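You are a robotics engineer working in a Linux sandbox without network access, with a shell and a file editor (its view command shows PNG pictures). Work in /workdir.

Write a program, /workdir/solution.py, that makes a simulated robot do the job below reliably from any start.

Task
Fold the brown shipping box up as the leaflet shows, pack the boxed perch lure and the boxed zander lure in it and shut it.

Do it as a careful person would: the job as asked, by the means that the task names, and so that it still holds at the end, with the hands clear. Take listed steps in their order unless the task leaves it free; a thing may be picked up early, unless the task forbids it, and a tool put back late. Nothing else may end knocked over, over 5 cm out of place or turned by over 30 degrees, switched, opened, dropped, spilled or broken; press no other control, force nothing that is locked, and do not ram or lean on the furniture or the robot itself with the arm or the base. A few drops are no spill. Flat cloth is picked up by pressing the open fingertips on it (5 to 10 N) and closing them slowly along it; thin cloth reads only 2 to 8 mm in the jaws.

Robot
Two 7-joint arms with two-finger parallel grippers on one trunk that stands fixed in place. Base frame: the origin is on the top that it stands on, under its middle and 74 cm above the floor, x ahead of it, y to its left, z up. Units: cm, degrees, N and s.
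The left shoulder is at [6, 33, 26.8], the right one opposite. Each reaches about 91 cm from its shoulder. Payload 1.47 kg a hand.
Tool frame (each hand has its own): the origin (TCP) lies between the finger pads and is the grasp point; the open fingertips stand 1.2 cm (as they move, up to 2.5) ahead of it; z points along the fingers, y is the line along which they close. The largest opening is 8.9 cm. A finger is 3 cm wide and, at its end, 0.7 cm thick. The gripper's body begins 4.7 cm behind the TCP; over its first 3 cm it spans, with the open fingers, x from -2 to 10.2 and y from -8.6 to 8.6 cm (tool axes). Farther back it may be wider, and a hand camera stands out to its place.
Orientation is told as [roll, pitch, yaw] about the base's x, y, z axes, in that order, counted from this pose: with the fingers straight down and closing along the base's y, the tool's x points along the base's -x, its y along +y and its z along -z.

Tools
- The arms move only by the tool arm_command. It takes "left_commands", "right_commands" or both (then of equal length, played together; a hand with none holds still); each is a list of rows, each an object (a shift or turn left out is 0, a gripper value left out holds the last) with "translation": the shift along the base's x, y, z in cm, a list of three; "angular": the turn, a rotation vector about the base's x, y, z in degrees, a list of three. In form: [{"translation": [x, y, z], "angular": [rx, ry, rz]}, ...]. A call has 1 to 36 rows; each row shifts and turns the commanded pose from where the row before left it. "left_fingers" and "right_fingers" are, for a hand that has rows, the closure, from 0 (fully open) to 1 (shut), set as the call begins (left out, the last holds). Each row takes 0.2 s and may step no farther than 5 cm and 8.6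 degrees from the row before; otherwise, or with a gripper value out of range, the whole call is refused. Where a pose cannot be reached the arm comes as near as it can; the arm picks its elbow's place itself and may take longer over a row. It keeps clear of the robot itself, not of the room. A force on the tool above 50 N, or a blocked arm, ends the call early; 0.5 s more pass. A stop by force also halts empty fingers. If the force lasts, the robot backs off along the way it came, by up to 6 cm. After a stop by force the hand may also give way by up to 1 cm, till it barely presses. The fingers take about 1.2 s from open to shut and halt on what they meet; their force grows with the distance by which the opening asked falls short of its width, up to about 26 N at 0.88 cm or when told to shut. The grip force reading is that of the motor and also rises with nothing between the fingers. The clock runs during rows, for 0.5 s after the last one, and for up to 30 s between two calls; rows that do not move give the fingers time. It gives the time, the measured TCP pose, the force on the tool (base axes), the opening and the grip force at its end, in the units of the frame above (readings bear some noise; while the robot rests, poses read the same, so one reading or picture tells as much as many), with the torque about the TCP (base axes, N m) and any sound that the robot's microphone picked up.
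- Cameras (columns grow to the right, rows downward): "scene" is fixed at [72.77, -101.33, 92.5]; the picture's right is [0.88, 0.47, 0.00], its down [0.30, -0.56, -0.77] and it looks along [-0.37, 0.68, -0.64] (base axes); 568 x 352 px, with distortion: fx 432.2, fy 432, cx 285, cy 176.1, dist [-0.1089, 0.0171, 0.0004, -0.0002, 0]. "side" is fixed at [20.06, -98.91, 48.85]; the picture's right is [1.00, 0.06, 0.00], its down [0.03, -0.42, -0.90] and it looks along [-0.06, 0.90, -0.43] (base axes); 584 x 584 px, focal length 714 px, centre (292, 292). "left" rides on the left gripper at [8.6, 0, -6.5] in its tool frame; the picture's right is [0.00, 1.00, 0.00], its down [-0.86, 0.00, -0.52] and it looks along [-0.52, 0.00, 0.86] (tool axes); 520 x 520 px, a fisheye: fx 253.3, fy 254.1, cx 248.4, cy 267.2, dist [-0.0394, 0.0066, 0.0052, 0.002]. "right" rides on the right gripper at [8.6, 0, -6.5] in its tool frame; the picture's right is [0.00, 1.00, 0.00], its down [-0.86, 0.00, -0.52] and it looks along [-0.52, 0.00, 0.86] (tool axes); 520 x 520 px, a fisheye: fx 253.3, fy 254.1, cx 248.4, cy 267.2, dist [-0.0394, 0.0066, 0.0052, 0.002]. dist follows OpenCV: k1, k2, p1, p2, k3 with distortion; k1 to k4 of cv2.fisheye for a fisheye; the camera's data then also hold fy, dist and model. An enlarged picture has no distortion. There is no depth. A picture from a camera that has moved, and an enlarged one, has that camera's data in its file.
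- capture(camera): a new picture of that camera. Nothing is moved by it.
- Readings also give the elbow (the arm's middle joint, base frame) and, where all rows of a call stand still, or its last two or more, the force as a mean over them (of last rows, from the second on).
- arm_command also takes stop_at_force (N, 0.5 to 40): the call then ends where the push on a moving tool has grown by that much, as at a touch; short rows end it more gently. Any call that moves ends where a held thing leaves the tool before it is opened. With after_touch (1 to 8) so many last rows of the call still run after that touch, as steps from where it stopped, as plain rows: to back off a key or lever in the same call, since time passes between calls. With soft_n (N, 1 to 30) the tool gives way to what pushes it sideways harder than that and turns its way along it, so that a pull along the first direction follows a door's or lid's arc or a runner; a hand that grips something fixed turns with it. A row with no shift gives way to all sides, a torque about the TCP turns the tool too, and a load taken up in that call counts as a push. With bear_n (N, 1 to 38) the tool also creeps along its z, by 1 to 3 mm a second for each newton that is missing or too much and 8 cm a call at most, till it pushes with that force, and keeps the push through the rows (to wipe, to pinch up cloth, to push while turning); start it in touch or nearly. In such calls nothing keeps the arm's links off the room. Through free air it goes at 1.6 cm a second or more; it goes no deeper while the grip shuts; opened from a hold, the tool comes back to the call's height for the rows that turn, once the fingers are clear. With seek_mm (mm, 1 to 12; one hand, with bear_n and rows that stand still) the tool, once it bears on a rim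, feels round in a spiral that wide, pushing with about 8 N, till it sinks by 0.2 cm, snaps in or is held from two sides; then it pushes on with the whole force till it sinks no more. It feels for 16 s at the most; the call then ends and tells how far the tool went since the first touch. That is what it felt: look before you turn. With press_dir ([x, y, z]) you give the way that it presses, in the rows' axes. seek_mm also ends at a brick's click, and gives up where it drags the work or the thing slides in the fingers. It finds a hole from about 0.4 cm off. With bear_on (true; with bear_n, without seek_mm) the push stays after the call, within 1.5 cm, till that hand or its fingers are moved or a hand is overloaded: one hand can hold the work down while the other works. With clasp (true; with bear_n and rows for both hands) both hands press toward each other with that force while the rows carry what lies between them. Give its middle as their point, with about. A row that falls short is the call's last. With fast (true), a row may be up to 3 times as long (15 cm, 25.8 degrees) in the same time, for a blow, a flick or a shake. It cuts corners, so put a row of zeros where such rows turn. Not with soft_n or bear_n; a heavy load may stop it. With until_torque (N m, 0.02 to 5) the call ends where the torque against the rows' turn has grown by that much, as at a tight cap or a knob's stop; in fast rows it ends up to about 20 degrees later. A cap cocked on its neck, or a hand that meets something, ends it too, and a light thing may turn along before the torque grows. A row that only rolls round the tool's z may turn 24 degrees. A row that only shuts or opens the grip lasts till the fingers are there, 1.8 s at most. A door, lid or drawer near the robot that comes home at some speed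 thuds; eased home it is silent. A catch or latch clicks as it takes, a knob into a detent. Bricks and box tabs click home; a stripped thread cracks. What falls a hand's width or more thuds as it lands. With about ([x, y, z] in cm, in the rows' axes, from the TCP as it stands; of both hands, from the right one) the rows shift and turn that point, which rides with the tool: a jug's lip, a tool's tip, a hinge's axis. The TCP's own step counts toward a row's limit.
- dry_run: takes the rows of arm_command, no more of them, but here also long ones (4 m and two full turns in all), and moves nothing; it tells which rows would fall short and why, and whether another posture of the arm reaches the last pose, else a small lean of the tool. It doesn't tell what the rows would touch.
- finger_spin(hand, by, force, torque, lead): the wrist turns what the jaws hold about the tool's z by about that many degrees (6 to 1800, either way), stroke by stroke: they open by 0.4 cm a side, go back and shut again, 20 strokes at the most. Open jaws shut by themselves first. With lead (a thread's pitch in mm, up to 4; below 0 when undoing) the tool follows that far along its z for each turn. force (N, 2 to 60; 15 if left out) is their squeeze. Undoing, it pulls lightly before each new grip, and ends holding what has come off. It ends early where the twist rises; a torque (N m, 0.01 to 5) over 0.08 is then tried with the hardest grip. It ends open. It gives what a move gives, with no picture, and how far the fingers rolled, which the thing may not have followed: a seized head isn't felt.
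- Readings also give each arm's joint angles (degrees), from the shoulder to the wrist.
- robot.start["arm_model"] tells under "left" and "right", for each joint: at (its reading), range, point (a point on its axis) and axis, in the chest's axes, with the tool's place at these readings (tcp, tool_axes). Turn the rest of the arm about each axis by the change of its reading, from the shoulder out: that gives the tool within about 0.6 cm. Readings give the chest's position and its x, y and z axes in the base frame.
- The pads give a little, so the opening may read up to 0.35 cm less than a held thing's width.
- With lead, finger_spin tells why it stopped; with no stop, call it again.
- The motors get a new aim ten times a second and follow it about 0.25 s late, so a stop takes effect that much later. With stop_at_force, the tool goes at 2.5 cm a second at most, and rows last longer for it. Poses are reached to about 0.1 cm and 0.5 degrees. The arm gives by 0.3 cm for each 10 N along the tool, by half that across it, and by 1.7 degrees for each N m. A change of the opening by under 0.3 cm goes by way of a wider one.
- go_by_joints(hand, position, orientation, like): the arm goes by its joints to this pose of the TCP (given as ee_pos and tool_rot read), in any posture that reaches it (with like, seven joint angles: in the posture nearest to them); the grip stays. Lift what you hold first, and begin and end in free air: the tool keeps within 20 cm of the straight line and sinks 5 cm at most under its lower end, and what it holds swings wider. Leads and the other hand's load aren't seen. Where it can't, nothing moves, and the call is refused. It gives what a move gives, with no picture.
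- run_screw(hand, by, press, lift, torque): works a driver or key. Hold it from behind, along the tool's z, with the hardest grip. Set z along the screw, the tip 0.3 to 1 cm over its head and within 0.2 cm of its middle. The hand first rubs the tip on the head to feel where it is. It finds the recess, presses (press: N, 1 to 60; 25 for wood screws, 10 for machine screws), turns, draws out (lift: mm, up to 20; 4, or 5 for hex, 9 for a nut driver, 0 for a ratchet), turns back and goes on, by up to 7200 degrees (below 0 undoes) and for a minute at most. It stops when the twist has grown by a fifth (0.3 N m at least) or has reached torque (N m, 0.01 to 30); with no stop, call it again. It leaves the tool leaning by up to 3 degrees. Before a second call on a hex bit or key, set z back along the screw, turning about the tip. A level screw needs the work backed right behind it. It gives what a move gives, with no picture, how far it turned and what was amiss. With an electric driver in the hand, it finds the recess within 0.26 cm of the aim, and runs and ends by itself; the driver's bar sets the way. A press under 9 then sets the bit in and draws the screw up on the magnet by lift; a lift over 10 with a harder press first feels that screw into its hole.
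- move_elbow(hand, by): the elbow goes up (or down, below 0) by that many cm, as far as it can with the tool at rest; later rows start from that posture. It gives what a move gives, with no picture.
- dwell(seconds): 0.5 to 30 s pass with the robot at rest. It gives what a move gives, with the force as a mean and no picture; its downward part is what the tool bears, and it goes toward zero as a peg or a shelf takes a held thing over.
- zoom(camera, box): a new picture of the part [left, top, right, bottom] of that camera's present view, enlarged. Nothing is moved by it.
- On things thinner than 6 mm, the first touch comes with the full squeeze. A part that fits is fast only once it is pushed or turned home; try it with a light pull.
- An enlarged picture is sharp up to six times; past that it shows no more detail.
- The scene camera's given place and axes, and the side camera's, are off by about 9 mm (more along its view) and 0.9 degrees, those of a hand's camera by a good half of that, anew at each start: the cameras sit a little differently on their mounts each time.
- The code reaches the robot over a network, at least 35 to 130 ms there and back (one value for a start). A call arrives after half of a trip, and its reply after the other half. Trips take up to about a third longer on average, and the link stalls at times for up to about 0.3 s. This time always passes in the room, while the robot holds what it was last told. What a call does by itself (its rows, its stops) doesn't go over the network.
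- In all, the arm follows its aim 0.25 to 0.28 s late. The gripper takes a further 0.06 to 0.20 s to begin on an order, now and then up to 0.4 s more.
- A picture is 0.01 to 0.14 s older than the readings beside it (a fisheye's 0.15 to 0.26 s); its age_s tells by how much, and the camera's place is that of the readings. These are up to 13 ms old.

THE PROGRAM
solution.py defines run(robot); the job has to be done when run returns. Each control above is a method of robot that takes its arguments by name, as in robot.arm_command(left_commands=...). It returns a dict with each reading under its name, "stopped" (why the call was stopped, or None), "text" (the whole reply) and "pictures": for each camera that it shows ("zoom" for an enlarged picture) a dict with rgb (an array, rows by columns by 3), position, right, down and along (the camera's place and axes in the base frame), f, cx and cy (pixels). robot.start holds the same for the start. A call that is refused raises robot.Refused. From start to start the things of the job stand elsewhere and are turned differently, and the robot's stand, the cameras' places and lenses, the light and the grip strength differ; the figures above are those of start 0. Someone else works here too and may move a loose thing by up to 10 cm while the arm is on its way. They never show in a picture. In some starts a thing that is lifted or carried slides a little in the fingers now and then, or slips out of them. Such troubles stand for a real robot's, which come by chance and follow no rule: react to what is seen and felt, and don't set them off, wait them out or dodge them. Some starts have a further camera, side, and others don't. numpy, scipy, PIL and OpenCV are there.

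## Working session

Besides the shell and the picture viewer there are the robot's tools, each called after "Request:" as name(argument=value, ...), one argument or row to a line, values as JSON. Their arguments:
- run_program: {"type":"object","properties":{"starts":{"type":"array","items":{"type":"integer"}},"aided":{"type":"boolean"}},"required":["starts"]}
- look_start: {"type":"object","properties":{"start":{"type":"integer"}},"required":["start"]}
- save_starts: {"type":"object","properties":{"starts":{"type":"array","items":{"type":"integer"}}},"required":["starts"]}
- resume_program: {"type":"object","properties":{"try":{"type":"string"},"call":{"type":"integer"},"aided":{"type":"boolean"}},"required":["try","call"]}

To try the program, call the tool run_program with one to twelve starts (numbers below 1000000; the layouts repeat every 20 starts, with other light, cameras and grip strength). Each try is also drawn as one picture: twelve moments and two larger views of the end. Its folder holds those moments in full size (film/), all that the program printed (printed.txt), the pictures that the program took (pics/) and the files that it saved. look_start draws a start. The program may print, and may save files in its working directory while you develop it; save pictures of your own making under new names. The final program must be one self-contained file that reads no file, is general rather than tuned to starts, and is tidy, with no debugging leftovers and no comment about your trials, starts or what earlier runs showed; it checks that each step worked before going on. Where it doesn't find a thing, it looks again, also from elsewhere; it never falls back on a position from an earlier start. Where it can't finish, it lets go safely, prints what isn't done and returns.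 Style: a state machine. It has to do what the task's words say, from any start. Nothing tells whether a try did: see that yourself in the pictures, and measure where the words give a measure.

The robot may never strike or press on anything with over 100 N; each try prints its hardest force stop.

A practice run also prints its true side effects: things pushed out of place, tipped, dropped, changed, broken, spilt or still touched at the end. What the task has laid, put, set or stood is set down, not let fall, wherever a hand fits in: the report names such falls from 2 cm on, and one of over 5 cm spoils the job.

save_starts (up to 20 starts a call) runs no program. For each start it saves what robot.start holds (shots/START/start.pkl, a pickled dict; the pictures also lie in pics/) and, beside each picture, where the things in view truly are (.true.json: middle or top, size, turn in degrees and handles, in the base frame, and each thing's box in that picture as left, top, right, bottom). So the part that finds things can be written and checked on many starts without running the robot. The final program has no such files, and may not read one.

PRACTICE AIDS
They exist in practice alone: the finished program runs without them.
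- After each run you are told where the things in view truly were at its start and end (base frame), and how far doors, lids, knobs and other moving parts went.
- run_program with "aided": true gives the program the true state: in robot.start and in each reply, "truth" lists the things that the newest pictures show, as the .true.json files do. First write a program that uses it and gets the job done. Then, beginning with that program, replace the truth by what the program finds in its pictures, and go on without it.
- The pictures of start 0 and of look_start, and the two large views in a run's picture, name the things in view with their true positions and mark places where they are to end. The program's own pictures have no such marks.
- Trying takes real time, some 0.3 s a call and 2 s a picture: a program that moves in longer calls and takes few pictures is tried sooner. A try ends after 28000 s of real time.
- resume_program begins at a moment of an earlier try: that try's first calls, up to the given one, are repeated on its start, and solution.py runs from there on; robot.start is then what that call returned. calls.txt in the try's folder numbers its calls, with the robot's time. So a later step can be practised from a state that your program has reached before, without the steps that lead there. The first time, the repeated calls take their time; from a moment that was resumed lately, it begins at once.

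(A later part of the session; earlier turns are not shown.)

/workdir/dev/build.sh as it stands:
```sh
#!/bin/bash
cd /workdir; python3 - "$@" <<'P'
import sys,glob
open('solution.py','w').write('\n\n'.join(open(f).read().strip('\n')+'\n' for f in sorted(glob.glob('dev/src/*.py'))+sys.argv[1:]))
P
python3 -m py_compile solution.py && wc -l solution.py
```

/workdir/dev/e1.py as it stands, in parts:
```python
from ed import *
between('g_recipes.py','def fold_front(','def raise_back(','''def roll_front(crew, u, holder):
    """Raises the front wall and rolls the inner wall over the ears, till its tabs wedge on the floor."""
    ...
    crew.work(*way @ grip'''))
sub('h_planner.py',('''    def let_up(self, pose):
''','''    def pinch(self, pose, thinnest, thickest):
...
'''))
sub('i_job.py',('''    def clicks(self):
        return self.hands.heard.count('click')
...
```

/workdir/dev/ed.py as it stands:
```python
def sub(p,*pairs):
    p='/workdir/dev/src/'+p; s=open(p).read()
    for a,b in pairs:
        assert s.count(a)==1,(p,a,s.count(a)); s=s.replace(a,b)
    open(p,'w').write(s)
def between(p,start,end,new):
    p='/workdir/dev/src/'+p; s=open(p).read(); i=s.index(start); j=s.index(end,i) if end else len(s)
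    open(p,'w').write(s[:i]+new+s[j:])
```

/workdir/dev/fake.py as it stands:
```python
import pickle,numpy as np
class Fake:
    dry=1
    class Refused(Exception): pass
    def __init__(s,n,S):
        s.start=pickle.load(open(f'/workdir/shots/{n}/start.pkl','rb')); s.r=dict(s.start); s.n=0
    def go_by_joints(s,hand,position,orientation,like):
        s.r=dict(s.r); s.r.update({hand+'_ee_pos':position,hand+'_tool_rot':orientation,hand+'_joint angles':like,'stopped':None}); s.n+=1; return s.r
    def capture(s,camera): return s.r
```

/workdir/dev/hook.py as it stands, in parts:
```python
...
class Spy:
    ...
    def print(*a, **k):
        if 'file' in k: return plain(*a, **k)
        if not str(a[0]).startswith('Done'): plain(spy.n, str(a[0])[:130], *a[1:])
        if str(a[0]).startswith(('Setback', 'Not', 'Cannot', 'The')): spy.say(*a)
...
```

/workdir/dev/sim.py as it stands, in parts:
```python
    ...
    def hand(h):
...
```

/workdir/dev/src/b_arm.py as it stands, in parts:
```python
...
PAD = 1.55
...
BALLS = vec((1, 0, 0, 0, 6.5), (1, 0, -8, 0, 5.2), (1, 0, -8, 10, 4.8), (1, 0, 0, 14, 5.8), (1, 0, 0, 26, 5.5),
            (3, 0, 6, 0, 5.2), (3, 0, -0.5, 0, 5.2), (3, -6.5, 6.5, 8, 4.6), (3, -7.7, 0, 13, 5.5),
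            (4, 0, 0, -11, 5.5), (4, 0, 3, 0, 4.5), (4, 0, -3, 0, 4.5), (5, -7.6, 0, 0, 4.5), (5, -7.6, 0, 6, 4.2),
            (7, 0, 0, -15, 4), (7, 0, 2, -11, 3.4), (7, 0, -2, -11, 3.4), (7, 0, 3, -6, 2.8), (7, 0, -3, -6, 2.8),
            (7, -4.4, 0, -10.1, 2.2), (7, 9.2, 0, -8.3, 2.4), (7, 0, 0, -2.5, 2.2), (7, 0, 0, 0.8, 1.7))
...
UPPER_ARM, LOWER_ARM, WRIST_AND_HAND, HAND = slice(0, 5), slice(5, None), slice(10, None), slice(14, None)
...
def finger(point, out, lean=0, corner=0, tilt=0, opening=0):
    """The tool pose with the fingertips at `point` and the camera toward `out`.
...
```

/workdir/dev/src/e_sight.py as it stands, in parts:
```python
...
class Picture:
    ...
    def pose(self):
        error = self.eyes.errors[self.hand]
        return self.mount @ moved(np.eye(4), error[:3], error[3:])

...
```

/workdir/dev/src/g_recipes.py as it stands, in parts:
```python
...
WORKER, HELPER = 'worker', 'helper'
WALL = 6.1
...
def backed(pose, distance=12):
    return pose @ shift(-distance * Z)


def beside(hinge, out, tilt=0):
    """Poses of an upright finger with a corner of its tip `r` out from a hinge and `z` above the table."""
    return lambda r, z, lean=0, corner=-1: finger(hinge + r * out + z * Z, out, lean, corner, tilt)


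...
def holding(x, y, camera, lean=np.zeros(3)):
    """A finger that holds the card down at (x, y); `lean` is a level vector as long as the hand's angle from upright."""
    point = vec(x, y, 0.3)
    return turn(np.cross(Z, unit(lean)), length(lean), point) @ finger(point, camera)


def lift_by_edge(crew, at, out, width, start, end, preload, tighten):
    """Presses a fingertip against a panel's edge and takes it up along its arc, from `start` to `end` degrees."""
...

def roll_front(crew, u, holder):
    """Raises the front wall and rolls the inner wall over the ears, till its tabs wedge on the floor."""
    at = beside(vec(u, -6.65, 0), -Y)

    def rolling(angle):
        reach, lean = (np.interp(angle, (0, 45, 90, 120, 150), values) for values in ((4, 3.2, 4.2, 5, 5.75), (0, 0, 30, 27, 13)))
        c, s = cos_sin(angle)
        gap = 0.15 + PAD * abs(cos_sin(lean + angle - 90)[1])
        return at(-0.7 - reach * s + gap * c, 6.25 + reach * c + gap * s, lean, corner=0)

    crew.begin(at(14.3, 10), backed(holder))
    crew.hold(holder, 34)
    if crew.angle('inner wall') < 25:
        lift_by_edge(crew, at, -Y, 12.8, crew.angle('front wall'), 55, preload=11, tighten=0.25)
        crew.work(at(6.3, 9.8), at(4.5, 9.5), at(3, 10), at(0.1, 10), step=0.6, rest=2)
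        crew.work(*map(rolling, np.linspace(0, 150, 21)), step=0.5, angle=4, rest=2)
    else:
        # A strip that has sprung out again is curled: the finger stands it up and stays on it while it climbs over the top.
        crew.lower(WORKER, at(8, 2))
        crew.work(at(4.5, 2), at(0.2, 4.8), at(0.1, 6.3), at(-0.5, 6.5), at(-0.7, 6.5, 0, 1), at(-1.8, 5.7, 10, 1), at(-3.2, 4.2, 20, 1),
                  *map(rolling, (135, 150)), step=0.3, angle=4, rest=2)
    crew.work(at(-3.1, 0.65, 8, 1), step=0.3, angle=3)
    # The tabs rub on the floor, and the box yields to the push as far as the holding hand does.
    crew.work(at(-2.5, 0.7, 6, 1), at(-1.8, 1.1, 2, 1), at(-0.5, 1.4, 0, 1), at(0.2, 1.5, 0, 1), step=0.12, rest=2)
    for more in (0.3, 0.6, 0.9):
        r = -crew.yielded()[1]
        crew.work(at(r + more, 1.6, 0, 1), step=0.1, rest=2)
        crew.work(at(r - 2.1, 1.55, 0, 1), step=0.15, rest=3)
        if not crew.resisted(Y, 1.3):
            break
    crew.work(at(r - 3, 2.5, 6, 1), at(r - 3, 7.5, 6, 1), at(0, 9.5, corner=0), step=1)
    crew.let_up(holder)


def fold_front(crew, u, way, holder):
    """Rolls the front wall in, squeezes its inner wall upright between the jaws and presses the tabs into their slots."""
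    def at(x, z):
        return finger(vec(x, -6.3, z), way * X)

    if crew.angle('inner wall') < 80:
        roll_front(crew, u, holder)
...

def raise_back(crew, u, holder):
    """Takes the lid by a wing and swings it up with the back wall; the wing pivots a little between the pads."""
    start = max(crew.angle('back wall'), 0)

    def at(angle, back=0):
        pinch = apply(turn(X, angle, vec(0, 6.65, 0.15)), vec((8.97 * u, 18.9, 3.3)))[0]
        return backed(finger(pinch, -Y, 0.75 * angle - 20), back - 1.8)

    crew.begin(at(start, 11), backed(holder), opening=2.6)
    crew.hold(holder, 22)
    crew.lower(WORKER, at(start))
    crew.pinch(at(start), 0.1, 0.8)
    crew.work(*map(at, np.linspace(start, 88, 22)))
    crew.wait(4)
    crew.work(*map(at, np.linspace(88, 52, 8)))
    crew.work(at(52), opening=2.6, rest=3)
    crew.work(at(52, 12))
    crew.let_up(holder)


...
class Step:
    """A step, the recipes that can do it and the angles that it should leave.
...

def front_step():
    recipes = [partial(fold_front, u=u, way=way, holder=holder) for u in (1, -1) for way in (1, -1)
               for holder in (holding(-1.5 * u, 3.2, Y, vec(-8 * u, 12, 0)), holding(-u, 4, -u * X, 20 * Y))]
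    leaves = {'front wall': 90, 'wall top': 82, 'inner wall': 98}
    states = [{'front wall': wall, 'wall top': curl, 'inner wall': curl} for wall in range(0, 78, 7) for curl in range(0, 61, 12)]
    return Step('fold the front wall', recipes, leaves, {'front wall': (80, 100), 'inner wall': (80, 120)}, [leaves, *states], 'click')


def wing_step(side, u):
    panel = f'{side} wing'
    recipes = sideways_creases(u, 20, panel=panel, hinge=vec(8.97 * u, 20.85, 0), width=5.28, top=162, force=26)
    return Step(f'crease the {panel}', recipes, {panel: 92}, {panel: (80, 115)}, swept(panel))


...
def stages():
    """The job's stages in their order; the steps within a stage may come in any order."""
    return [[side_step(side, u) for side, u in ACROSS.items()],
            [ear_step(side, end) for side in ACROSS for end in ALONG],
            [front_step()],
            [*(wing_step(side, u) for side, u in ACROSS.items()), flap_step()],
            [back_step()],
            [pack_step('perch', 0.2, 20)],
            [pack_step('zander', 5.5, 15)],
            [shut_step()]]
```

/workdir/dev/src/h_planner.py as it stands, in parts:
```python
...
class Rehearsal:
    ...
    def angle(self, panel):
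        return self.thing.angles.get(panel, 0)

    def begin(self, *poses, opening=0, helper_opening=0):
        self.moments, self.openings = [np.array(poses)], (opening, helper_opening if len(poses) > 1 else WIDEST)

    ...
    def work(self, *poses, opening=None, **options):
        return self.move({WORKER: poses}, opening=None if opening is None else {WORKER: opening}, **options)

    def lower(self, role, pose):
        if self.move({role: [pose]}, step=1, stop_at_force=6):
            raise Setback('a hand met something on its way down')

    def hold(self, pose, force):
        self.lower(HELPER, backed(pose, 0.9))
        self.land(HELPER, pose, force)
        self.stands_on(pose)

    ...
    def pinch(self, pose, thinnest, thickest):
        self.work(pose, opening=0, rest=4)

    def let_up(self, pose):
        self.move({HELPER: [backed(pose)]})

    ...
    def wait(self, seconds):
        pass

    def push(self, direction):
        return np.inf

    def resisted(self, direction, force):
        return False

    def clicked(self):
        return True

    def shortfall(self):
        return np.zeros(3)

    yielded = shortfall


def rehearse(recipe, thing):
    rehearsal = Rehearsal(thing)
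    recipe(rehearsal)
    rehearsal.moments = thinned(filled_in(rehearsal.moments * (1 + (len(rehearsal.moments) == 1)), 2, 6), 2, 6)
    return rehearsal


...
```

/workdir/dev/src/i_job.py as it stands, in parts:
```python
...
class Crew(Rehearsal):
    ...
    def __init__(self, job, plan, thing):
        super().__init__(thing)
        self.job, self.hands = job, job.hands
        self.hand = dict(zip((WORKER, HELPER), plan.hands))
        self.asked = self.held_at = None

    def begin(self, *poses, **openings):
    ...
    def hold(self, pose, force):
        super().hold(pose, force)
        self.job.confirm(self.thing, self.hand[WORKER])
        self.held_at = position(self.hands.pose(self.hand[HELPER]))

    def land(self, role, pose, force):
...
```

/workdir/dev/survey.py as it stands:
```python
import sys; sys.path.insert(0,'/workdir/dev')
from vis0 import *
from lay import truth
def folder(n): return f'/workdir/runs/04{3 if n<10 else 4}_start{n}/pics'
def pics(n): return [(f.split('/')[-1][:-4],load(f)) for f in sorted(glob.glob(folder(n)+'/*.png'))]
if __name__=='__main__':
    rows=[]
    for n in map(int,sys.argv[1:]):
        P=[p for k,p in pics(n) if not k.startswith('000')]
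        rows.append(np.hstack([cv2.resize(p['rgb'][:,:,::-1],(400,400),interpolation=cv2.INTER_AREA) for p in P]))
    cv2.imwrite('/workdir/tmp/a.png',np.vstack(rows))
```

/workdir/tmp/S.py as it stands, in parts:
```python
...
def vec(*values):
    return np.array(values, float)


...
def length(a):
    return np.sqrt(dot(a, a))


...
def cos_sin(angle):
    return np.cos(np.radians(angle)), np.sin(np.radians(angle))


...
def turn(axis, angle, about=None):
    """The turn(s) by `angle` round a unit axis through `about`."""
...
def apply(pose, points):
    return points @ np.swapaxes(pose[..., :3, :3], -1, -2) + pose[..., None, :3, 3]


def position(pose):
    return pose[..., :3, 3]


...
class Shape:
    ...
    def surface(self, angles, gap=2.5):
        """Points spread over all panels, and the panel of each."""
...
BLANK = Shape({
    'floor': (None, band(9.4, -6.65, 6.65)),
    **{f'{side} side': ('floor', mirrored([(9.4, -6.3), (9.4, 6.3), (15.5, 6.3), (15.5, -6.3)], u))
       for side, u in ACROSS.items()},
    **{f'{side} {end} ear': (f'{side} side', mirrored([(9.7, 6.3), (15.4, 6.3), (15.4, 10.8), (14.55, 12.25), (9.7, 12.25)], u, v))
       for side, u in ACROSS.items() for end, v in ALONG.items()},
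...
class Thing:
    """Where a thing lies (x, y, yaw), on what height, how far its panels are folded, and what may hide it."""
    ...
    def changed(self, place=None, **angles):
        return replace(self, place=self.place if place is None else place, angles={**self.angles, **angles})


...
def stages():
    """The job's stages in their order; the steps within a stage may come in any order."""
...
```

```bash
cd /workdir/dev; cat > /tmp/e.py <<'E'
from ed import *
between('g_recipes.py', 'def roll_front(', 'def raise_back(', '''def roll_front(crew, u, holder):
    """Raises the front wall and rolls the inner wall over the ears; let go, the strip springs half way out again."""
    at = beside(vec(u, -6.65, 0), -Y)

    def rolling(angle):
        reach, lean = (np.interp(angle, (0, 45, 90, 120, 150), values) for values in ((4, 3.2, 4.2, 5, 5.75), (0, 0, 30, 27, 13)))
        c, s = cos_sin(angle)
        gap = 0.15 + PAD * abs(cos_sin(lean + angle - 90)[1])
        return at(-0.7 - reach * s + gap * c, 6.25 + reach * c + gap * s, lean, corner=0)

    crew.begin(at(14.3, 10), backed(holder))
    crew.hold(holder, 34)
    lift_by_edge(crew, at, -Y, 12.8, crew.angle('front wall'), 55, preload=11, tighten=0.25)
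    crew.work(at(6.3, 9.8), at(4.5, 9.5), at(3, 10), at(0.1, 10), step=0.6, rest=2)
    crew.work(*map(rolling, np.linspace(0, 150, 21)), step=0.5, angle=4)
    crew.wait(4)
    crew.work(*map(rolling, (135, 120, 105, 90)), at(-1, 13, 10, corner=0), step=1)
    crew.let_up(holder)


def lock_front(crew, u, way, holder):
    """Takes the curled strip between the jaws, stands it up, squeezes it and presses the tabs into their slots."""
    def astride(r, z, lean):
        tip = vec(u, -6.65 - r, z)
        return turn(X, lean, tip) @ finger(tip + 2.25 * Y, way * X, opening=4.5)

    def at(z):
        return finger(vec(u, -6.3, z), way * X)

    r = 2 + WALL * cos_sin(crew.angle('front wall'))[0]
    crew.begin(astride(r, 11, 42), backed(holder), opening=4.5)
    crew.hold(holder, 22)
    crew.lower(WORKER, astride(r, 4.3, 42))
    crew.work(astride(0.3, 4.3, 42), astride(0.3, 3.6, 28), astride(0.3, 1.5, 0), step=0.4, angle=3)
    crew.let_up(holder)
    crew.pinch(at(1.4), 0.6, 1.3)
    # Opened under load, the pads draw the inner wall down, so that its tabs dip into the slots.
    crew.work(at(0.55), step=0.15, rest=2)
    crew.work(at(0.55), opening=3, rest=4)
    crew.work(at(8))
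    crew.work(at(7), opening=0, rest=3)
    crew.work(at(5.8), step=0.15, rest=3)
    crew.work(at(13))


''')
between('g_recipes.py', 'def front_step(', 'def wing_step(', '''def strip(wall, curl):
    return {'front wall': wall, 'wall top': curl, 'inner wall': curl}


LOCKED = {'front wall': 90, 'wall top': 82, 'inner wall': 98}
STRIP_STATES = [LOCKED, strip(88, 75), *(strip(wall, curl) for wall in range(0, 78, 7) for curl in range(0, 61, 12))]


def roll_step():
    recipes = [partial(roll_front, u=u, holder=holder) for u in (1, -1)
               for holder in (holding(-1.5 * u, 3.2, Y, vec(-8 * u, 12, 0)), holding(-u, 4, -u * X, 20 * Y))]
    return Step('roll the front wall over', recipes, strip(45, 50), {'inner wall': (30, 125)}, STRIP_STATES)


def lock_step():
    recipes = [partial(lock_front, u=u, way=way, holder=holder) for u in (1, -1) for way in (1, -1)
               for holder in (holding(-1.5 * u, 4.5, Y, vec(-6 * u, 20, 0)), holding(-u, 5, -u * X, 30 * Y))]
    return Step('lock the front wall', recipes, LOCKED, {'front wall': (80, 100), 'inner wall': (80, 125)}, STRIP_STATES, 'click')


''')
sub('g_recipes.py', ("            [front_step()],\n", "            [roll_step()],\n            [lock_step()],\n"))
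sub('h_planner.py', ('''    def resisted(self, direction, force):
        return False

    def clicked(self):
        return True

''', ''), ('''
    yielded = shortfall
''', ''))
sub('i_job.py', ('''    def resisted(self, direction, force):
        return self.push(direction) > force

    def clicked(self):
        return 'click' in self.hands.heard

    def yielded(self):
        """How far the holding hand has given way."""
        return (position(self.hands.pose(self.hand[HELPER])) - self.held_at) @ self.thing.pose[:3, :3]

''', ''), ("        self.asked = self.held_at = None\n", "        self.asked = None\n"),
("        self.held_at = position(self.hands.pose(self.hand[HELPER]))\n", ""))
E
PYTHONPATH=. python3 /tmp/e.py; ./build.sh; python3 g1.py | grep front; cat src/e_sight.py
```

```text
2059 solution.py
fold the right front ear in   [0] used  9 holder-box   1.2 k1    hands   4.3 k2/rear
fold the right front ear in   [1] used  2 holder-box   1.5 k2    hands   2.2 k2/rear
fold the right front ear in   [2] used  3 holder-box   2.8 k1    hands   1.1 cam/cam
fold the right front ear in   [3] used  0 holder-box   3.5 k1    hands   4.8 cam/rear
fold the left front ear in    [0] used 10 holder-box   1.2 k1    hands   4.3 k1/rear
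fold the left front ear in    [1] used  2 holder-box   1.5 k1    hands   2.2 k1/rear
fold the left front ear in    [2] used  1 holder-box   2.8 k2    hands   1.1 cam/cam
fold the left front ear in    [3] used  1 holder-box   3.5 k2    hands   4.8 cam/rear
roll the front wall over      [0] used  0 holder-box  -0.3 k2    hands   0.6 rear/rear
roll the front wall over      [1] used  0 holder-box   1.7 k1    hands   1.8 rear/b2
roll the front wall over      [2] used  0 holder-box  -0.3 k1    hands   0.6 rear/rear
roll the front wall over      [3] used  0 holder-box   1.7 k2    hands   1.8 rear/b1
lock the front wall           [0] used  0 holder-box  -0.9 k2    hands   2.8 b2/rear
lock the front wall           [1] used  0 holder-box   1.8 k2    hands   3.0 k2/k2
lock the front wall           [2] used  0 holder-box  -0.9 k2    hands   2.8 b1/rear
lock the front wall           [3] used  0 holder-box   1.8 k2    hands   3.0 k1/k2
lock the front wall           [4] used  0 holder-box  -0.9 k1    hands   2.8 b2/rear
lock the front wall           [5] used  0 holder-box   1.8 k1    hands   3.0 k2/k1
lock the front wall           [6] used  0 holder-box  -0.9 k1    hands   2.8 b1/rear
lock the front wall           [7] used  0 holder-box   1.8 k1    hands   3.0 k1/k1
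# ---------------------------------------------------------------- seeing

# A thing's colour next to the table's, as tests that must all hold: weights of log red, green and blue, and a least sum.
# The first test alone brings out its edges. The box is brown, the perch lure's card green and the zander lure's yellow.
TINTS = {'table': vec((-1, 0, 1, -0.16)), 'box': vec((1, 0, -1, 0.22)),
         'perch': vec((-1.5, 1.8, -0.3, 0), (0, 6, -6, -0.3)),
         'zander': vec((0, 1.5, -1.5, 0.38), (8, -8, 0, 0.32), (-8, 8, 0, -2.2))}

# How well an outline must agree with the pictures to be taken at all, and to be taken without a further search.
LIKELY, SURE = 0.3, 0.65


def robot_blobs(hands, viewer):
    """Balls (centre, radius) that cover what the robot may hide from a hand's camera."""
    links = [(start, end, radius + 0.8) for start, end, radius in STAND]
    for hand in SIDE:
        joints = position(arm_frames(hand, hands.joints(hand)))
        links += [(joints[a], joints[b], radius) for a, b, radius in ((0, 2, 8), (2, 4, 8.5), (4, 6, 6))
                  if hand != viewer or a == 0]
        half, tip = hands.opening(hand) / 2, tip_ahead(hands.opening(hand))
        parts = [((0, 0, -15), (0, 0, -7), 5.5), ((-4, 0, -10), (9, 0, -8.5), 3)] if hand != viewer else []
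        for side in (1, -1):
            parts += [((x, side * (half + 0.5), tip - 0.6), (x, side * (half + 0.8), tip - 4), 1.15) for x in (-1, 0, 1)]
            parts += [((0, side * (half + 1), tip - 4.6), (0, side * (half + 3.8), tip - 6.4), 2),
                      ((0, side * (half + 3.8), tip - 6.4), (0, 0, -5), 2)]
        links += [(*apply(hands.pose(hand), vec(start, end)), radius) for start, end, radius in parts]
    return [(centre, radius) for start, end, radius in links
            for centre in np.linspace(np.maximum(start, (-99, -99, 0)), end, 2 + int(2 * length(end - start) / radius))]


class Picture:
    """A hand camera's picture in log colours, with a mask of what the robot does not hide."""

    def __init__(self, shot, hand, hands, eyes):
        self.shot, self.hand, self.eyes = shot, hand, eyes
        self.mount = shift(vec(*shot['position']))
        self.mount[:3, :3] = np.column_stack([shot['right'], shot['down'], shot['along']])
        self.logs = np.log(cv2.GaussianBlur(np.asarray(shot['rgb'], np.float32), (0, 0), 0.7) + 4)
        self.bright, self.tints = self.logs.mean(2), {}
        clear = (self.bright > math.log(13)).astype(np.uint8)
        clear[int(shot['cy'] + 0.6 * shot['f']):] = 0
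        centres, radii = map(np.array, zip(*robot_blobs(hands, hand)))
        pixels, ahead = self.project(centres)
        distances = length(centres - position(self.mount))
        for pixel, distance, radius in zip(pixels[ahead], distances[ahead], radii[ahead]):
            size = shot['f'] * math.asin(min(radius / distance, 0.6))
            cv2.circle(clear, np.round(pixel).astype(int).tolist(), round(size), 0, -1)
        self.clear = cv2.erode(clear, np.ones((7, 7)), borderValue=0)

    @property
    def pose(self):
        error = self.eyes.errors[self.hand]
        return self.mount @ moved(np.eye(4), error[:3], error[3:])

    def project(self, points, pose=None):
        pose = self.pose if pose is None else pose
        local = (points - position(pose)) @ pose[:3, :3]
        sideways = length(local[..., :2]) + 1e-9
        angle = np.arctan2(sideways, local[..., 2])
        spread = angle * np.polyval([*self.shot['dist'][::-1], 1], np.minimum(angle, 1.4) ** 2) / sideways
        scale, centre = vec(self.shot['f'], self.shot['fy']), vec(self.shot['cx'], self.shot['cy'])
        return centre + scale * local[..., :2] * spread[..., None], angle < 1.45

    @staticmethod
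    def sample(image, pixels):
        rows_and_columns = [pixels[..., 1].ravel(), pixels[..., 0].ravel()]
        return ndimage.map_coordinates(image, rows_and_columns, np.float32, order=1).reshape(pixels.shape[:-1])

    def at(self, image, points):
        """The image's values where these points show, and whether they show."""
        pixels, ahead = self.project(points)
        return self.sample(image, pixels), ahead & (self.sample(self.clear, pixels) > 0.5)

    def tint(self, name, tests=None):
        """Above 0 where the colour is the thing's."""
        if (name, tests) not in self.tints:
            colours = self.logs - self.eyes.table_colour[self.hand]
            self.tints[name, tests] = np.min([colours @ test[:3] - test[3] for test in TINTS[name][:tests]], 0)
        return self.tints[name, tests]

    def silhouette(self, thing):
        mask = np.zeros(self.clear.shape, np.uint8)
        for frame, rim in zip(thing.frames(), thing.shape.rims):
            pixels, ahead = self.project(apply(frame, rim))
            if ahead.sum() > 2:
                cv2.fillPoly(mask, [np.round(pixels[ahead] * 16).astype(np.int32)], 1, shift=4)
        return mask


def in_sight(thing, points, eye):
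    """Whether none of the thing's panels lies between the eye and each point."""
    free = np.ones(len(points), bool)
    for i, frame in enumerate(np.linalg.inv(thing.frames())):
        start, rays = apply(frame, points), apply(frame, eye[None]) - apply(frame, points)
        share = (thing.shape.height - start[:, 2]) / (rays[:, 2] + 1e-9)
        between = (share * length(rays) > 0.4) & (share < 1)
        free[between] &= ~thing.shape.covers(i, (start + share[:, None] * rays)[between], 0.1)
    return free


class Edges:
    """A thing's edges as one picture should show them, and how strongly it shows edges beside each."""
    OFFSETS = np.linspace(-1, 1, 41)

    def __init__(self, thing, picture, reach):
        shape, eye = thing.shape, position(picture.pose)
        frames = thing.frames()
        points = dot(frames[shape.owner, :3, :3], shape.marks[:, None]) + position(frames[shape.owner])
        tangents = dot(frames[shape.owner, :3, :3], shape.tangents[:, None])
        creased = np.array([abs(thing.angles.get(name, 0)) > 15 for name in shape.names])[shape.owner] | ~shape.hinged
        shown = picture.at(picture.clear, points)[1] & in_sight(thing, points, eye) & in_sight(thing.behind or thing, points, eye)
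        self.marks = np.flatnonzero(creased & shown)
        points, tangents, owner = points[self.marks], tangents[self.marks], shape.owner[self.marks]
        across = unit(np.cross(tangents, points - eye))
        self.pixels = picture.project(points)[0]
        along = picture.project(points + 0.25 * tangents)[0] - self.pixels
        self.normals = unit(along[:, ::-1] * (1, -1))
        self.scale = np.abs(dot(picture.project(points + 0.1 * across)[0] - self.pixels, self.normals)) * 10
        self.share = np.minimum(length(along) * 4 / self.scale, 1)

        # Against the table an edge shows as a step in colour; against card or the brown floor, as a change of brightness.
        covered = picture.silhouette(thing)
        probe = self.normals * (2 + 0.3 * self.scale[:, None])
        self.outward = np.round(picture.sample(covered, self.pixels - probe) - picture.sample(covered, self.pixels + probe))
        neighbour = np.where(shape.hinged[self.marks], np.array(shape.parents)[owner], owner)
        bulge = np.maximum(*[np.abs(dot(frames[i, :3, 2], across)) for i in (owner, neighbour)])
        self.rim = self.outward * bulge * shape.thickness / 2 * self.scale
        self.steps = self.OFFSETS * np.maximum(reach * self.scale, 2.5)[:, None]
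        line = self.pixels[:, None] + (self.rim[:, None] + self.steps)[..., None] * self.normals[:, None]
        strip = line + np.multiply.outer([-1, 0, 1], along)[:, :, None]
        tints, brights = ([picture.sample(image, strip + side * self.normals[:, None]).mean(0) for side in (-half, half)]
                          for image, half in ((picture.tint(thing.name, 1), 1.5), (picture.bright, 1)))
        colour, shade = self.outward[:, None] * (tints[0] - tints[1]) / 0.1, np.abs(brights[0] - brights[1]) / 0.05
        within, beyond = (picture.sample(picture.tint(thing.name), line[np.arange(len(line)), 20 + side * self.outward.astype(int)])
                          for side in (-20, 20))
        self.coloured = (self.outward != 0) & ((beyond < 0) | (thing.shape is not BLANK))
        self.own = (within > -0.25) | (thing.shape is not CARD)
        self.strength = np.where(self.coloured[:, None], colour, shade * (np.minimum(*tints) > -0.05)) * picture.sample(picture.clear, line)

    def matches(self):
        """Each edge's distance in pixels from the best edge in the picture, and how far that is to be trusted."""
        best = np.argmax(np.sqrt(np.maximum(self.strength, 0)) * (1 - 0.4 * self.OFFSETS ** 2), 1)
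        peak = self.strength[np.arange(len(best)), best]
        near = np.abs(self.steps - self.steps[np.arange(len(best)), best, None]) < 3
        weights = np.maximum(self.strength - 0.6 * peak[:, None], 0) * near + 1e-9
        trust = np.clip(peak - 0.7, 0, 1) * self.share * np.where(self.coloured, 1, 0.25)
        return (weights * self.steps).sum(1) / weights.sum(1), trust * (best > 0) * (best < len(self.OFFSETS) - 1)

    def agreement(self):
        """For each edge, from -1 if the picture shows none near to 1 if it shows a clear one."""
        return np.clip((self.strength * (1 - 0.5 * self.OFFSETS ** 2)).max(1) * self.own - 1, -1, 1) * self.share


def best_places(grid, yaws, points, kinds, maps, count=5):
    """The few places on a grid where a pattern of points gathers most, each point from the map of its kind in `maps(yaw)`."""
    rows, columns, _ = grid.shape
    scores = np.zeros((len(yaws), rows, columns), np.float32)
    for score, yaw in zip(scores, yaws):
        padded = np.pad(maps(yaw), ((0, 0), (40, 40), (40, 40)))
        cells = np.round(apply(turn(Z, yaw), points)[:, :2] / length(grid[1, 0] - grid[0, 0])).astype(int) + 40
        for kind, (i, j) in zip(kinds, cells):
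            score += padded[kind, i:i + rows, j:j + columns]
    peaks = np.argwhere((scores == ndimage.maximum_filter(scores, 7, mode='wrap')) & (scores > max(0.4 * scores.max(), 0)))
    return [vec(*grid[i, j, :2], yaws[k]) for k, i, j in sorted(peaks, key=lambda peak: -scores[tuple(peak)])[:count]]


class Eyes:
    """Takes pictures, fits the things to them and learns on the way how the cameras sit on their mounts."""

    def __init__(self, hands):
        self.hands = hands
        self.errors, self.certainty, self.table_colour = dict.fromkeys(SIDE, np.zeros(6)), None, {}

    def look(self, *cameras):
        self.hands.wait(0.5)
        return [Picture(self.hands.call('capture', camera=hand)['pictures'][hand], hand, self.hands, self) for hand in cameras or SIDE]

    def learn_table_colour(self, pictures):
        """The table is the least red of what lies round the robot's feet."""
        for hand in SIDE:
            colours = []
            for picture in (picture for picture in pictures if picture.hand == hand):
                pixels, ahead = picture.project(block(range(-4, 27), range(-36, 37), [0]))
                pixels = pixels[ahead & (picture.sample(picture.clear, pixels) > 0.5)].astype(int)
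                colours.append(picture.logs[pixels[:, 1], pixels[:, 0]])
            colours = np.concatenate(colours)
            warmth = colours[:, 0] - colours[:, 2]
            self.table_colour[hand] = np.median(colours[np.abs(warmth - np.percentile(warmth, 15)) < 0.05], 0)

    def evidence(self, name, pictures, height, slack=0.):
        """A map of how much the pictures show of a thing's colour at that height: from -1 (none) to 1, and 0 where hidden."""
        seen = [picture.at(picture.tint(name), MAP + height * Z) for picture in pictures]
        votes = sum(np.clip((values + slack) * 15, -1, 1) * shown for values, shown in seen)
        return votes / np.maximum(sum(shown * 1 for _, shown in seen), 1)

    def fit(self, thing, pictures, free=(), reaches=(1.2, 0.7, 0.4, 0.4), learn=False):
        """The thing, moved and with its `free` panels turned so that its edges lie on those in the pictures."""
        count = 4 + len(free)
        size = count + 12 + 6 * len(pictures)
        firmness = 0.5 if thing.level > 3 else 1e6
        prior = np.diag(np.r_[[0.01] * 3, firmness, [0.02] * len(free), [0] * 12, np.tile([100] * 3 + [50] * 3, len(pictures))])
        prior[count:count + 12, count:count + 12] = self.certainty + (0 if learn else 1e6) * np.eye(12)
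        total = np.zeros(size)

        def altered(change):
            angles = {name: thing.angles.get(name, 0) + change[4 + k] for k, name in enumerate(free)}
            return replace(thing.changed(thing.place + change[:3], **angles), level=thing.level + change[3])

        def marks(change):
            frames = altered(change).frames()[thing.shape.owner]
            return dot(frames[:, :3, :3], thing.shape.marks[:, None]) + position(frames)

        for reach in reaches:
            points = marks(np.zeros(count))
            nudged = [marks(0.05 * step) for step in np.eye(count)]
            slopes, misses, trusts = [], [], []
            for n, picture in enumerate(pictures):
                edges = Edges(thing, picture, reach)
                seen = [picture.project(each[edges.marks])[0] for each in nudged]
                seen += [picture.project(points[edges.marks], picture.pose @ moved(np.eye(4), step[:3], step[3:]))[0] for step in 0.05 * np.eye(6)]
                effect = dot(np.array(seen) - edges.pixels, edges.normals).T / 0.05
                slope = np.zeros((len(effect), size))
                slope[:, :count] = effect[:, :count]
                for first in (count + 6 * list(SIDE).index(picture.hand), count + 12 + 6 * n):
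                    slope[:, first:first + 6] = effect[:, count:]
                slopes.append(slope)
                miss, trust = edges.matches()
                misses.append(miss)
                trusts.append(trust)
            slope, miss, trust = map(np.concatenate, (slopes, misses, trusts))
            change = np.zeros(size)
            for tolerance in np.geomspace(6 * reach, 0.8, 6):
                weights = trust / (1 + ((miss - slope @ change) / tolerance) ** 2) ** 2
                normal = slope.T * weights @ slope + prior
                change = np.linalg.solve(normal, slope.T * weights @ miss - prior @ total)
            thing = altered(change)
            total[:count + 12] += change[:count + 12]
            for k, hand in enumerate(SIDE):
                self.errors[hand] = self.errors[hand] + change[count + 6 * k:count + 6 * k + 6]
        if learn:
            self.certainty = np.linalg.inv(np.linalg.inv(normal)[count:count + 12, count:count + 12])
        return thing

    def quality(self, thing, pictures):
        """How well the thing's outline agrees with the pictures, from -1 to 1, and on how many points that rests."""
        edges = [Edges(thing, picture, 0.35) for picture in pictures]
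        agreement = np.concatenate([each.agreement()[each.outward != 0] for each in edges])
        return agreement.sum() / (sum(each.share[each.outward != 0].sum() for each in edges) + 5), len(agreement)

    def measure(self, thing, pictures, states):
        """The thing as it is believed to be or in one of these states, whichever explains the pictures best.

        Also gives its lead over the states that differ much from it.
        """
        options = [thing, *(thing.changed(**state) for state in states)]
        scores = np.array([self.likeness(option, pictures) for option in options])
        angles = np.array([[option.angles.get(panel, 0) for panel in states[0]] for option in options])
        best = np.argmax(scores - np.minimum(np.abs(angles - angles[0]).max(1) / 8, 2))
        lead = scores[best] - scores[np.abs(angles - angles[best]).max(1) > 20].max()
        return self.fit(options[best], pictures, [panel for panel in states[0] if panel != 'wall top'], (0.7, 0.4, 0.3)), lead

    @staticmethod
    def likeness(thing, pictures):
        """How well the pictures show the thing's edges, less how much they show of other colours within its outline."""
        score = 0
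        for picture in pictures:
            foreign = np.clip(-picture.tint(thing.name) * 15, 0, 1) * picture.clear
            pixels_per_cm = picture.shot['f'] / length(position(picture.pose) - position(thing.pose))
            score += Edges(thing, picture, 0.4).agreement().sum() - (foreign * picture.silhouette(thing)).sum() / pixels_per_cm ** 2
        return score

    def find(self, thing, pictures):
        """The thing near its last place or else anywhere; None if the pictures do not show it."""
        raised = [panel for panel, angle in thing.angles.items() if abs(angle) > 10 and panel != 'wall top']
        found = self.fit(thing, pictures, raised)
        if self.quality(found, pictures)[0] < SURE:
            found = self.best([found, *(self.search_card if thing.shape is CARD else self.search)(thing, pictures)], pictures)
        elif thing.shape is BLANK:
            found = self.fit(found, pictures, raised, (0.4, 0.3), learn=True)
        return found and replace(found, angles=dict(thing.angles))

    def best(self, things, pictures, least=LIKELY):
        qualities = [self.quality(thing, pictures) for thing in things]
        scores = [(quality * count, n) for n, (quality, count) in enumerate(qualities) if quality > least]
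        return things[max(scores)[1]] if scores else None

    def calibrate(self, pictures):
        """Finds the flat blank and, by its outline, how the cameras sit; None if it is not to be seen."""
        self.errors, self.certainty = dict.fromkeys(SIDE, np.zeros(6)), np.eye(12) / 0.4 ** 2
        self.learn_table_colour(pictures)
        blank = self.best(self.search(Thing('box', BLANK), pictures), pictures, -0.3)
        return blank and self.best([self.fit(blank, pictures, reaches=(1.2, 0.7, 0.4, 0.4, 0.3), learn=True)], pictures)

    def search(self, thing, pictures, allowed=True):
        """The blank or the board at the few places on the `allowed` map cells where the pictures show most of its colour."""
        width = int(np.ptp(np.concatenate(thing.shape.outlines)[:, 0])) + 4
        points = thing.shape.surface(thing.angles, 3 if thing.shape is BLANK else 1.2)[0]
        if thing.shape is BOARD:
            points = points[~BOARD.covers(0, points, -2)]
        heights, levels = np.unique(np.round(points[:, 2] / 1.5) * 1.5, return_inverse=True)
        evidence = np.array([self.evidence(thing.name, pictures, height) for height in heights])
        evidence = (evidence - ndimage.grey_opening(evidence, (1, width, width))) * allowed
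        places = best_places(MAP, range(0, 360 if thing.shape is BLANK else 180, 6), points, levels, lambda yaw: evidence)
        return [self.fit(thing.changed(place), pictures, reaches=(2, 1.2, 0.7, 0.4)) for place in places]

    def search_card(self, card, pictures):
        """A card at the few places near its last one where its colour rises most over the surroundings, all along its edges."""
        steps, rise = np.arange(-27, 27, 0.25), 0
        grid = position(card.pose) + block(steps, steps, [CARD.height]).reshape(len(steps), -1, 3)
        for picture in pictures:
            values, shown = picture.at(picture.tint(card.name, 1), grid)
            near = ndimage.maximum_filter(picture.at(picture.tint(card.name), grid)[0], 4) > -0.05
            rise += np.stack(np.gradient(values), -1) * (ndimage.binary_erosion(shown) & near)[..., None]
        points, _, edges = CARD.spaced(CARD.outlines[0], 0.8, 0.5)
        places = best_places(grid, range(0, 180, 3), points, edges, lambda yaw: [
            ndimage.maximum_filter(np.clip(rise @ way[:2] * 20, -1, 1), 2) for way in apply(turn(Z, yaw), CARD.inward[0])], 12)
        places = [place + 180 * Z * round((card.place[2] - place[2]) / 180) for place in places]
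        cards = [self.fit(card.changed(place), pictures, reaches=(0.5, 0.4, 0.4)) for place in places]
        return [card for card in cards if self.quality(card, pictures)[0] > 0.48]
```

```bash
cd /workdir/dev; cat > t_.py <<'E'
from offline import *
B=np.vstack([BALLS[HAND][:,1:],[(4.5,0,-8.5,2),(0,5.3,-4.2,1.6),(0,-5.3,-4.2,1.6)]]); names=['wrist','b1','b2','k1','k2','rear','cam','link','tip','brk','o1','o2']
box=Thing('box',BLANK,np.zeros(3))
for st in stages()[:3]: box=box.changed(**{p:a for s in st for p,a in s.leaves.items()})
pts=cKDTree(BLANK.surface(box.angles,0.7)[0])
for u in (1,2,3):
  for nm,h in dict(a=holding(-1.5,3.2,Y,vec(-8,12,0)),b=holding(-1,5,-X,24*Y),c=holding(-1,5,X,24*Y),d=holding(-4.5,2,-X,vec(-10,8,0)),e=holding(0,3.2,Y,vec(-12,12,0)),f=holding(-1,4.5,-X,20*Y),g=holding(-3,3,Y,vec(-6,10,0))).items():
    out=[]
    for way in (1,-1):
        M=rehearse(partial(lock_front,u=u,way=way,holder=h),box).moments
        c=apply(h,B[:-2,:3]); d=pts.query(c)[0]-B[:-2,3]-.15; d[-3:-1]=9
        cw,ch=apply(M[:,0],B[:,:3]),apply(M[:,1],B[:-2,:3]); mut=length(cw[:,:,None]-ch[:,None])-B[:,3,None]-B[:-2,3]; k=np.unravel_index(mut.argmin(),mut.shape)
        cw=apply(M[:,0],B[:,:3]); w=pts.query(cw)[0]-B[:,3]
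        out.append(f'way {way} hands {mut.min():5.1f} {names[k[1]]}/{names[k[2]]}')
    print(u,nm,f'box {d.min():.1f}',out)
E
python3 t_.py
```

```text
1 a box -0.3 ['way 1 hands   0.1 o2/k1', 'way -1 hands   0.1 o1/k1']
1 b box 2.0 ['way 1 hands   1.2 o2/k2', 'way -1 hands   1.2 o1/k2']
1 c box 2.0 ['way 1 hands   1.2 o2/k1', 'way -1 hands   1.2 o1/k1']
1 d box -0.8 ['way 1 hands   1.5 rear/k2', 'way -1 hands   0.5 cam/k2']
1 e box -0.5 ['way 1 hands   0.1 o2/k1', 'way -1 hands   0.1 o1/k1']
1 f box 2.0 ['way 1 hands   0.2 o2/k2', 'way -1 hands   0.2 o1/k2']
1 g box 0.1 ['way 1 hands   0.0 o2/k1', 'way -1 hands   0.0 o1/k1']
2 a box -0.3 ['way 1 hands   0.4 o2/k1', 'way -1 hands   0.4 o1/k1']
2 b box 2.0 ['way 1 hands   1.6 o2/k2', 'way -1 hands   1.6 o1/k2']
2 c box 2.0 ['way 1 hands   1.6 o2/k1', 'way -1 hands   1.6 o1/k1']
2 d box -0.8 ['way 1 hands   2.0 rear/k2', 'way -1 hands   0.3 cam/k2']
2 e box -0.5 ['way 1 hands   0.2 o2/k1', 'way -1 hands   0.2 o1/k1']
2 f box 2.0 ['way 1 hands   0.7 o2/k2', 'way -1 hands   0.7 o1/k2']
2 g box 0.1 ['way 1 hands   0.5 o2/k1', 'way -1 hands   0.5 o1/k1']
3 a box -0.3 ['way 1 hands   0.8 o2/k1', 'way -1 hands   0.8 o1/k1']
3 b box 2.0 ['way 1 hands   2.2 o2/k2', 'way -1 hands   2.2 o1/k2']
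3 c box 2.0 ['way 1 hands   2.2 o2/k1', 'way -1 hands   2.2 o1/k1']
3 d box -0.8 ['way 1 hands   2.7 rear/k2', 'way -1 hands   0.3 cam/k2']
3 e box -0.5 ['way 1 hands   0.5 o2/k1', 'way -1 hands   0.5 o1/k1']
3 f box 2.0 ['way 1 hands   1.4 o2/k2', 'way -1 hands   1.4 o1/k2']
3 g box 0.1 ['way 1 hands   1.2 o2/k1', 'way -1 hands   1.2 o1/k1']
```

```bash
cd /workdir/dev; cat > /tmp/e.py <<'E'
from ed import *
sub('g_recipes.py', ('''    recipes = [partial(lock_front, u=u, way=way, holder=holder) for u in (1, -1) for way in (1, -1)
               for holder in (holding(-1.5 * u, 4.5, Y, vec(-6 * u, 20, 0)), holding(-u, 5, -u * X, 30 * Y))]
''','''    recipes = [partial(lock_front, u=2.5 * u, way=way, holder=holder) for u in (1, -1) for way in (1, -1)
               for holder in (holding(-u, 4.6, -u * X, 22 * Y), holding(-3 * u, 3, Y, vec(-6 * u, 10, 0)))]
'''))
E
PYTHONPATH=. python3 /tmp/e.py; ./build.sh; cat dry.py; (python3 dry.py 5 16 13 0 > /tmp/d1.txt 2>&1 &) ; python3 dry.py 10 18 9 14 > /tmp/d2.txt 2>&1; sleep 20; cat /tmp/d1.txt /tmp/d2.txt | cut -c1-200 | head -100
```

```text
2059 solution.py
"""kinematic dry run of the whole job with oracle eyes"""
import os; os.environ['OMP_NUM_THREADS']=os.environ['OPENBLAS_NUM_THREADS']='1'
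from offline import *
np.set_printoptions(precision=1,suppress=True,linewidth=160)
class Kin:
    class Refused(Exception): pass
    def __init__(s,n):
        s.start=pickle.load(open(f'/workdir/shots/{n}/start.pkl','rb')); s.q={h:vec(*s.start[h+'_joint angles']) for h in SIDE}
        s.cmd={h:tool_pose(h,s.q[h]) for h in SIDE}; s.o={h:8.9 for h in SIDE}; s.f={h:0 for h in SIDE}; s.t=0; s.job=None; s.worst={}; s.start=s.reply(); s.calls=0
    def reply(s,text=''):
        r={'stopped':None,'text':text,'clock':s.t}
        for h in SIDE:
            r[h+'_ee_pos']=position(s.cmd[h]); r[h+'_tool_rot']=Rotation.from_matrix((s.cmd[h]@FINGERS_DOWN)[:3,:3]).as_euler('xyz',degrees=True)
            r[h+'_joint angles']=s.q[h]; r[h+'_opening']=s.o[h]; r[h+'_force']=[0,0,s.f[h]]
        return r
    def watch(s,together):
        b={h:arm_balls(h,s.q[h]) for h in SIDE}
        v={'mutual':mutual_room(b['left'],b['right'],together)}
        for k,f in(('own',lambda h:own_room(b[h])),('room',lambda h:(s.job.room.distance(b[h],True)-RADIUS)[1:].min()),('joint',lambda h:joint_room(s.q[h]))): v[k]=min(f(h) for h in SIDE)
        for k in v:
            if s.t>15 and v[k]<s.worst.get(k,(9,))[0]: s.worst[k]=(round(float(v[k]),1),s.job.step.name if s.job.step else '-',together)
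    def arm_command(s,**k):
        rows={h:k[h+'_commands'] for h in SIDE if h+'_commands' in k}; s.calls+=1
        for h in rows:
            s.f[h]=k.get('bear_n',0)
            if h+'_fingers' in k:
                w=8.9*(1-k[h+'_fingers']); s.o[h]=w if w>0 else {6.8:4.7,6.5:.9,2.6:.3,3.6:.3}.get(round(s.o[h],1),0)
        n=len(next(iter(rows.values()))); assert 0<n<=36
        for i in range(n):
            for h in rows:
                t,a=vec(*rows[h][i]['translation']),vec(*rows[h][i].get('angular',[0,0,0])); assert length(t)<=5 and length(a)<=8.6
                if length(t)+length(a)==0: continue
                s.cmd[h]=moved(s.cmd[h],t,a); q=follow(h,s.q[h][None],[s.cmd[h]])[0,0]
                if q[0]==180 or joint_room(q+(0,0,0,15*(q[3]<90),0,0,0))<-1.5: print('   SHORT',h,s.q[h],q,t,a,i,n); s.cmd[h]=tool_pose(h,s.q[h]); return s.reply('out of reach')
                s.q[h]=q
            s.t+=max(.2,length(t)/2.5 if 'stop_at_force' in k else 0)
            if i%3==0: s.watch(True)
        s.t+=.7; return s.reply()
    def go_by_joints(s,hand,position,orientation,like):
        pose=shift(vec(*position)); pose[:3,:3]=Rotation.from_euler('xyz',orientation,degrees=True).as_matrix(); s.cmd[hand]=pose@FINGERS_DOWN; s.calls+=1
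        q=follow(hand,vec(*like)[None],[s.cmd[hand]])[0,0]; s.t+=1+abs(q-s.q[hand]).max()/60
        for s.q[hand] in np.linspace(s.q[hand],q,12): s.watch(False)
        s.f[hand]=0; return s.reply()
    def dry_run(s,**k): return {'text':''}
    def dwell(s,seconds): s.t+=seconds; s.calls+=1; return s.reply()
ONLY=eval(os.environ.get('ONLY','None'))
def dry(n):
    R=Kin(n); job=R.job=Job(R); M=pickle.load(open(f'/workdir/tmp/room{n}.pkl','rb')); T=survey.truth(n); e=job.eyes; pics=[0]
    def look(*c): R.t+=.5; pics[0]+=len(c) or 2; return []
    def search(thing,P,allowed=True):
        if thing.shape is BOARD: t=T['order board']; return [thing.changed(vec(*t['centre'][:2],t['yaw']))]
        return [thing.changed(M['box'])]
    def find(thing,P):
        if thing.shape is CARD and thing.place is job.board.place: t=T[f'boxed {thing.name} lure']; return thing.changed(vec(*t['centre'][:2],t['yaw']))
        return thing
    def chart(room,eyes,P,box,board):
        for k in ('off_table','tall','low','walls','leaning'): setattr(room,k,M[k])
    e.look=look; e.search=search; e.calibrate=lambda P:Thing('box',BLANK,M['box'],angles={k:v for stage in stages()[:ONLY[0] if ONLY else 0] for st in stage for k,v in st.leaves.items()}) if not ONLY else Thing('box',BLANK,vec(26,-4,0)*(1,np.sign(T['order board']['centre'][1]),1),angles={k:v for stage in stages()[:ONLY[0]] for st in stage for k,v in st.leaves.items()}); e.fit=lambda t,*a,**k:t; e.measure=lambda t,*a:(t,99); e.find=find; job.hands.heard='click'; e.quality=lambda *a:(1,100); S.chart=chart
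    play=job.prepare; t0=time.process_time(); log=[]
    def logged(plan,thing):
        if plan: 
            f=getattr(plan.recipe,'func',plan.recipe).__name__
            log.append((f"{f.split('_')[0].upper()}" if f in('slide_box','drag_blank') else ''.join(w[0] for w in job.step.name.split()[2:]) if f!='pick_case' else 'pick'+str(plan.recipe.keywords['grip']).replace(' ','').replace('(0,0)',''))+':'+plan.hands[0][0]+'!'*int(sum(j[5]<0 for j in plan.joints)))
        return play(plan,thing)
    job.prepare=logged; rel=job.relocate
    def relocate(*a):
        r=rel(*a); log[-1]+=str(tuple(np.round(wrap(job.box.place)).astype(int).tolist())).replace(' ',''); return r
    job.relocate=relocate
    S.print=lambda *a:None if str(a[0]).startswith('Done') else log.append('<<'+str(a[0])+'>>')
    if ONLY: job.stages=job.stages[ONLY[0]:ONLY[1]]
    aside=job.set_aside
    def set_aside(*a,**k):
        r=aside(*a,**k); log.append('ASIDE'+str(job.lures[job.step.lure].place.round(0).astype(int).tolist())); return r
    job.set_aside=set_aside
    job.run()
    print(n,f'cpu {time.process_time()-t0:.0f}s robot {R.t:.0f}s calls {R.calls} pics {pics[0]}',' '.join(log),'\n    ',{k:v for k,v in R.worst.items() if v[0]<-.3},flush=True)
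    return job
if __name__=='__main__':
    for n in map(int,sys.argv[1:]): dry(n)
5 cpu 43s robot 873s calls 331 pics 102 rs:l! SLIDE:l!(21,6,86) ls:r lfei:r rfei:l! SLIDE:l!(27,9,156) lbei:r! SLIDE:r(27,0,-4) rbei:l! SLIDE:r(30,3,156) fwo:l fw:l <<Setback: the jaws did not close o
     {}
16 cpu 39s robot 862s calls 320 pics 102 rs:r! SLIDE:r!(18,3,99) ls:r rfei:l! lfei:r! SLIDE:l(24,9,169) lbei:r!! SLIDE:l!(24,-9,19) rbei:l! fwo:r! SLIDE:r(24,0,29) fw:r <<Setback: the jaws did not clo
     {}
13 cpu 47s robot 920s calls 338 pics 110 DRAG:l(18,-6,14) DRAG:l(21,0,14) rs:l SLIDE:l!(30,15,94) ls:r lbei:r SLIDE:l(30,12,144) lfei:l! SLIDE:r(21,3,-6) rbei:l! rfei:r!! SLIDE:r(30,3,154) fwo:l fw:l 
     {}
0 cpu 41s robot 876s calls 318 pics 106 DRAG:l(30,-12,180) ls:r SLIDE:l(33,-9,100) rs:l rfei:l lfei:r SLIDE:r(30,-9,-70) rbei:r SLIDE:l(27,-9,-80) lbei:l SLIDE:l(33,-24,10) fwo:r fw:r <<Setback: the j
     {}
10 cpu 49s robot 929s calls 343 pics 114 DRAG:r(15,3,92) DRAG:r(24,-6,92) rs:l ls:r rfei:l SLIDE:r(24,0,102) lfei:r SLIDE:l(21,-9,-68) lbei:l SLIDE:l(24,-9,2) rbei:l!! SLIDE:r(24,0,2) fwo:r! SLIDE:r(2
     {}
18 cpu 60s robot 975s calls 365 pics 122 DRAG:l!(15,9,173) DRAG:l!(24,0,173) ls:r SLIDE:l(24,-6,93) rs:l rfei:l SLIDE:r(24,0,103) lfei:r SLIDE:l(21,-9,-67) lbei:l SLIDE:l(24,-9,3) rbei:l!! SLIDE:r(24,
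     {}
9 cpu 35s robot 815s calls 295 pics 98 ls:r SLIDE:l(39,-12,96) rs:l rfei:l lfei:r SLIDE:l(42,-12,-134) rbei:r SLIDE:l(42,-3,146) lbei:r fwo:l fw:l <<Setback: the jaws did not close on what they should
     {}
14 cpu 52s robot 923s calls 341 pics 114 DRAG:r(27,3,146) ls:r SLIDE:r(24,9,-104) rs:r SLIDE:r(27,6,56) rfei:l SLIDE:r(27,9,66) lfei:r SLIDE:l(24,-6,-64) lbei:l SLIDE:l(24,-3,-54) rbei:r SLIDE:r(27,0,
     {}
```

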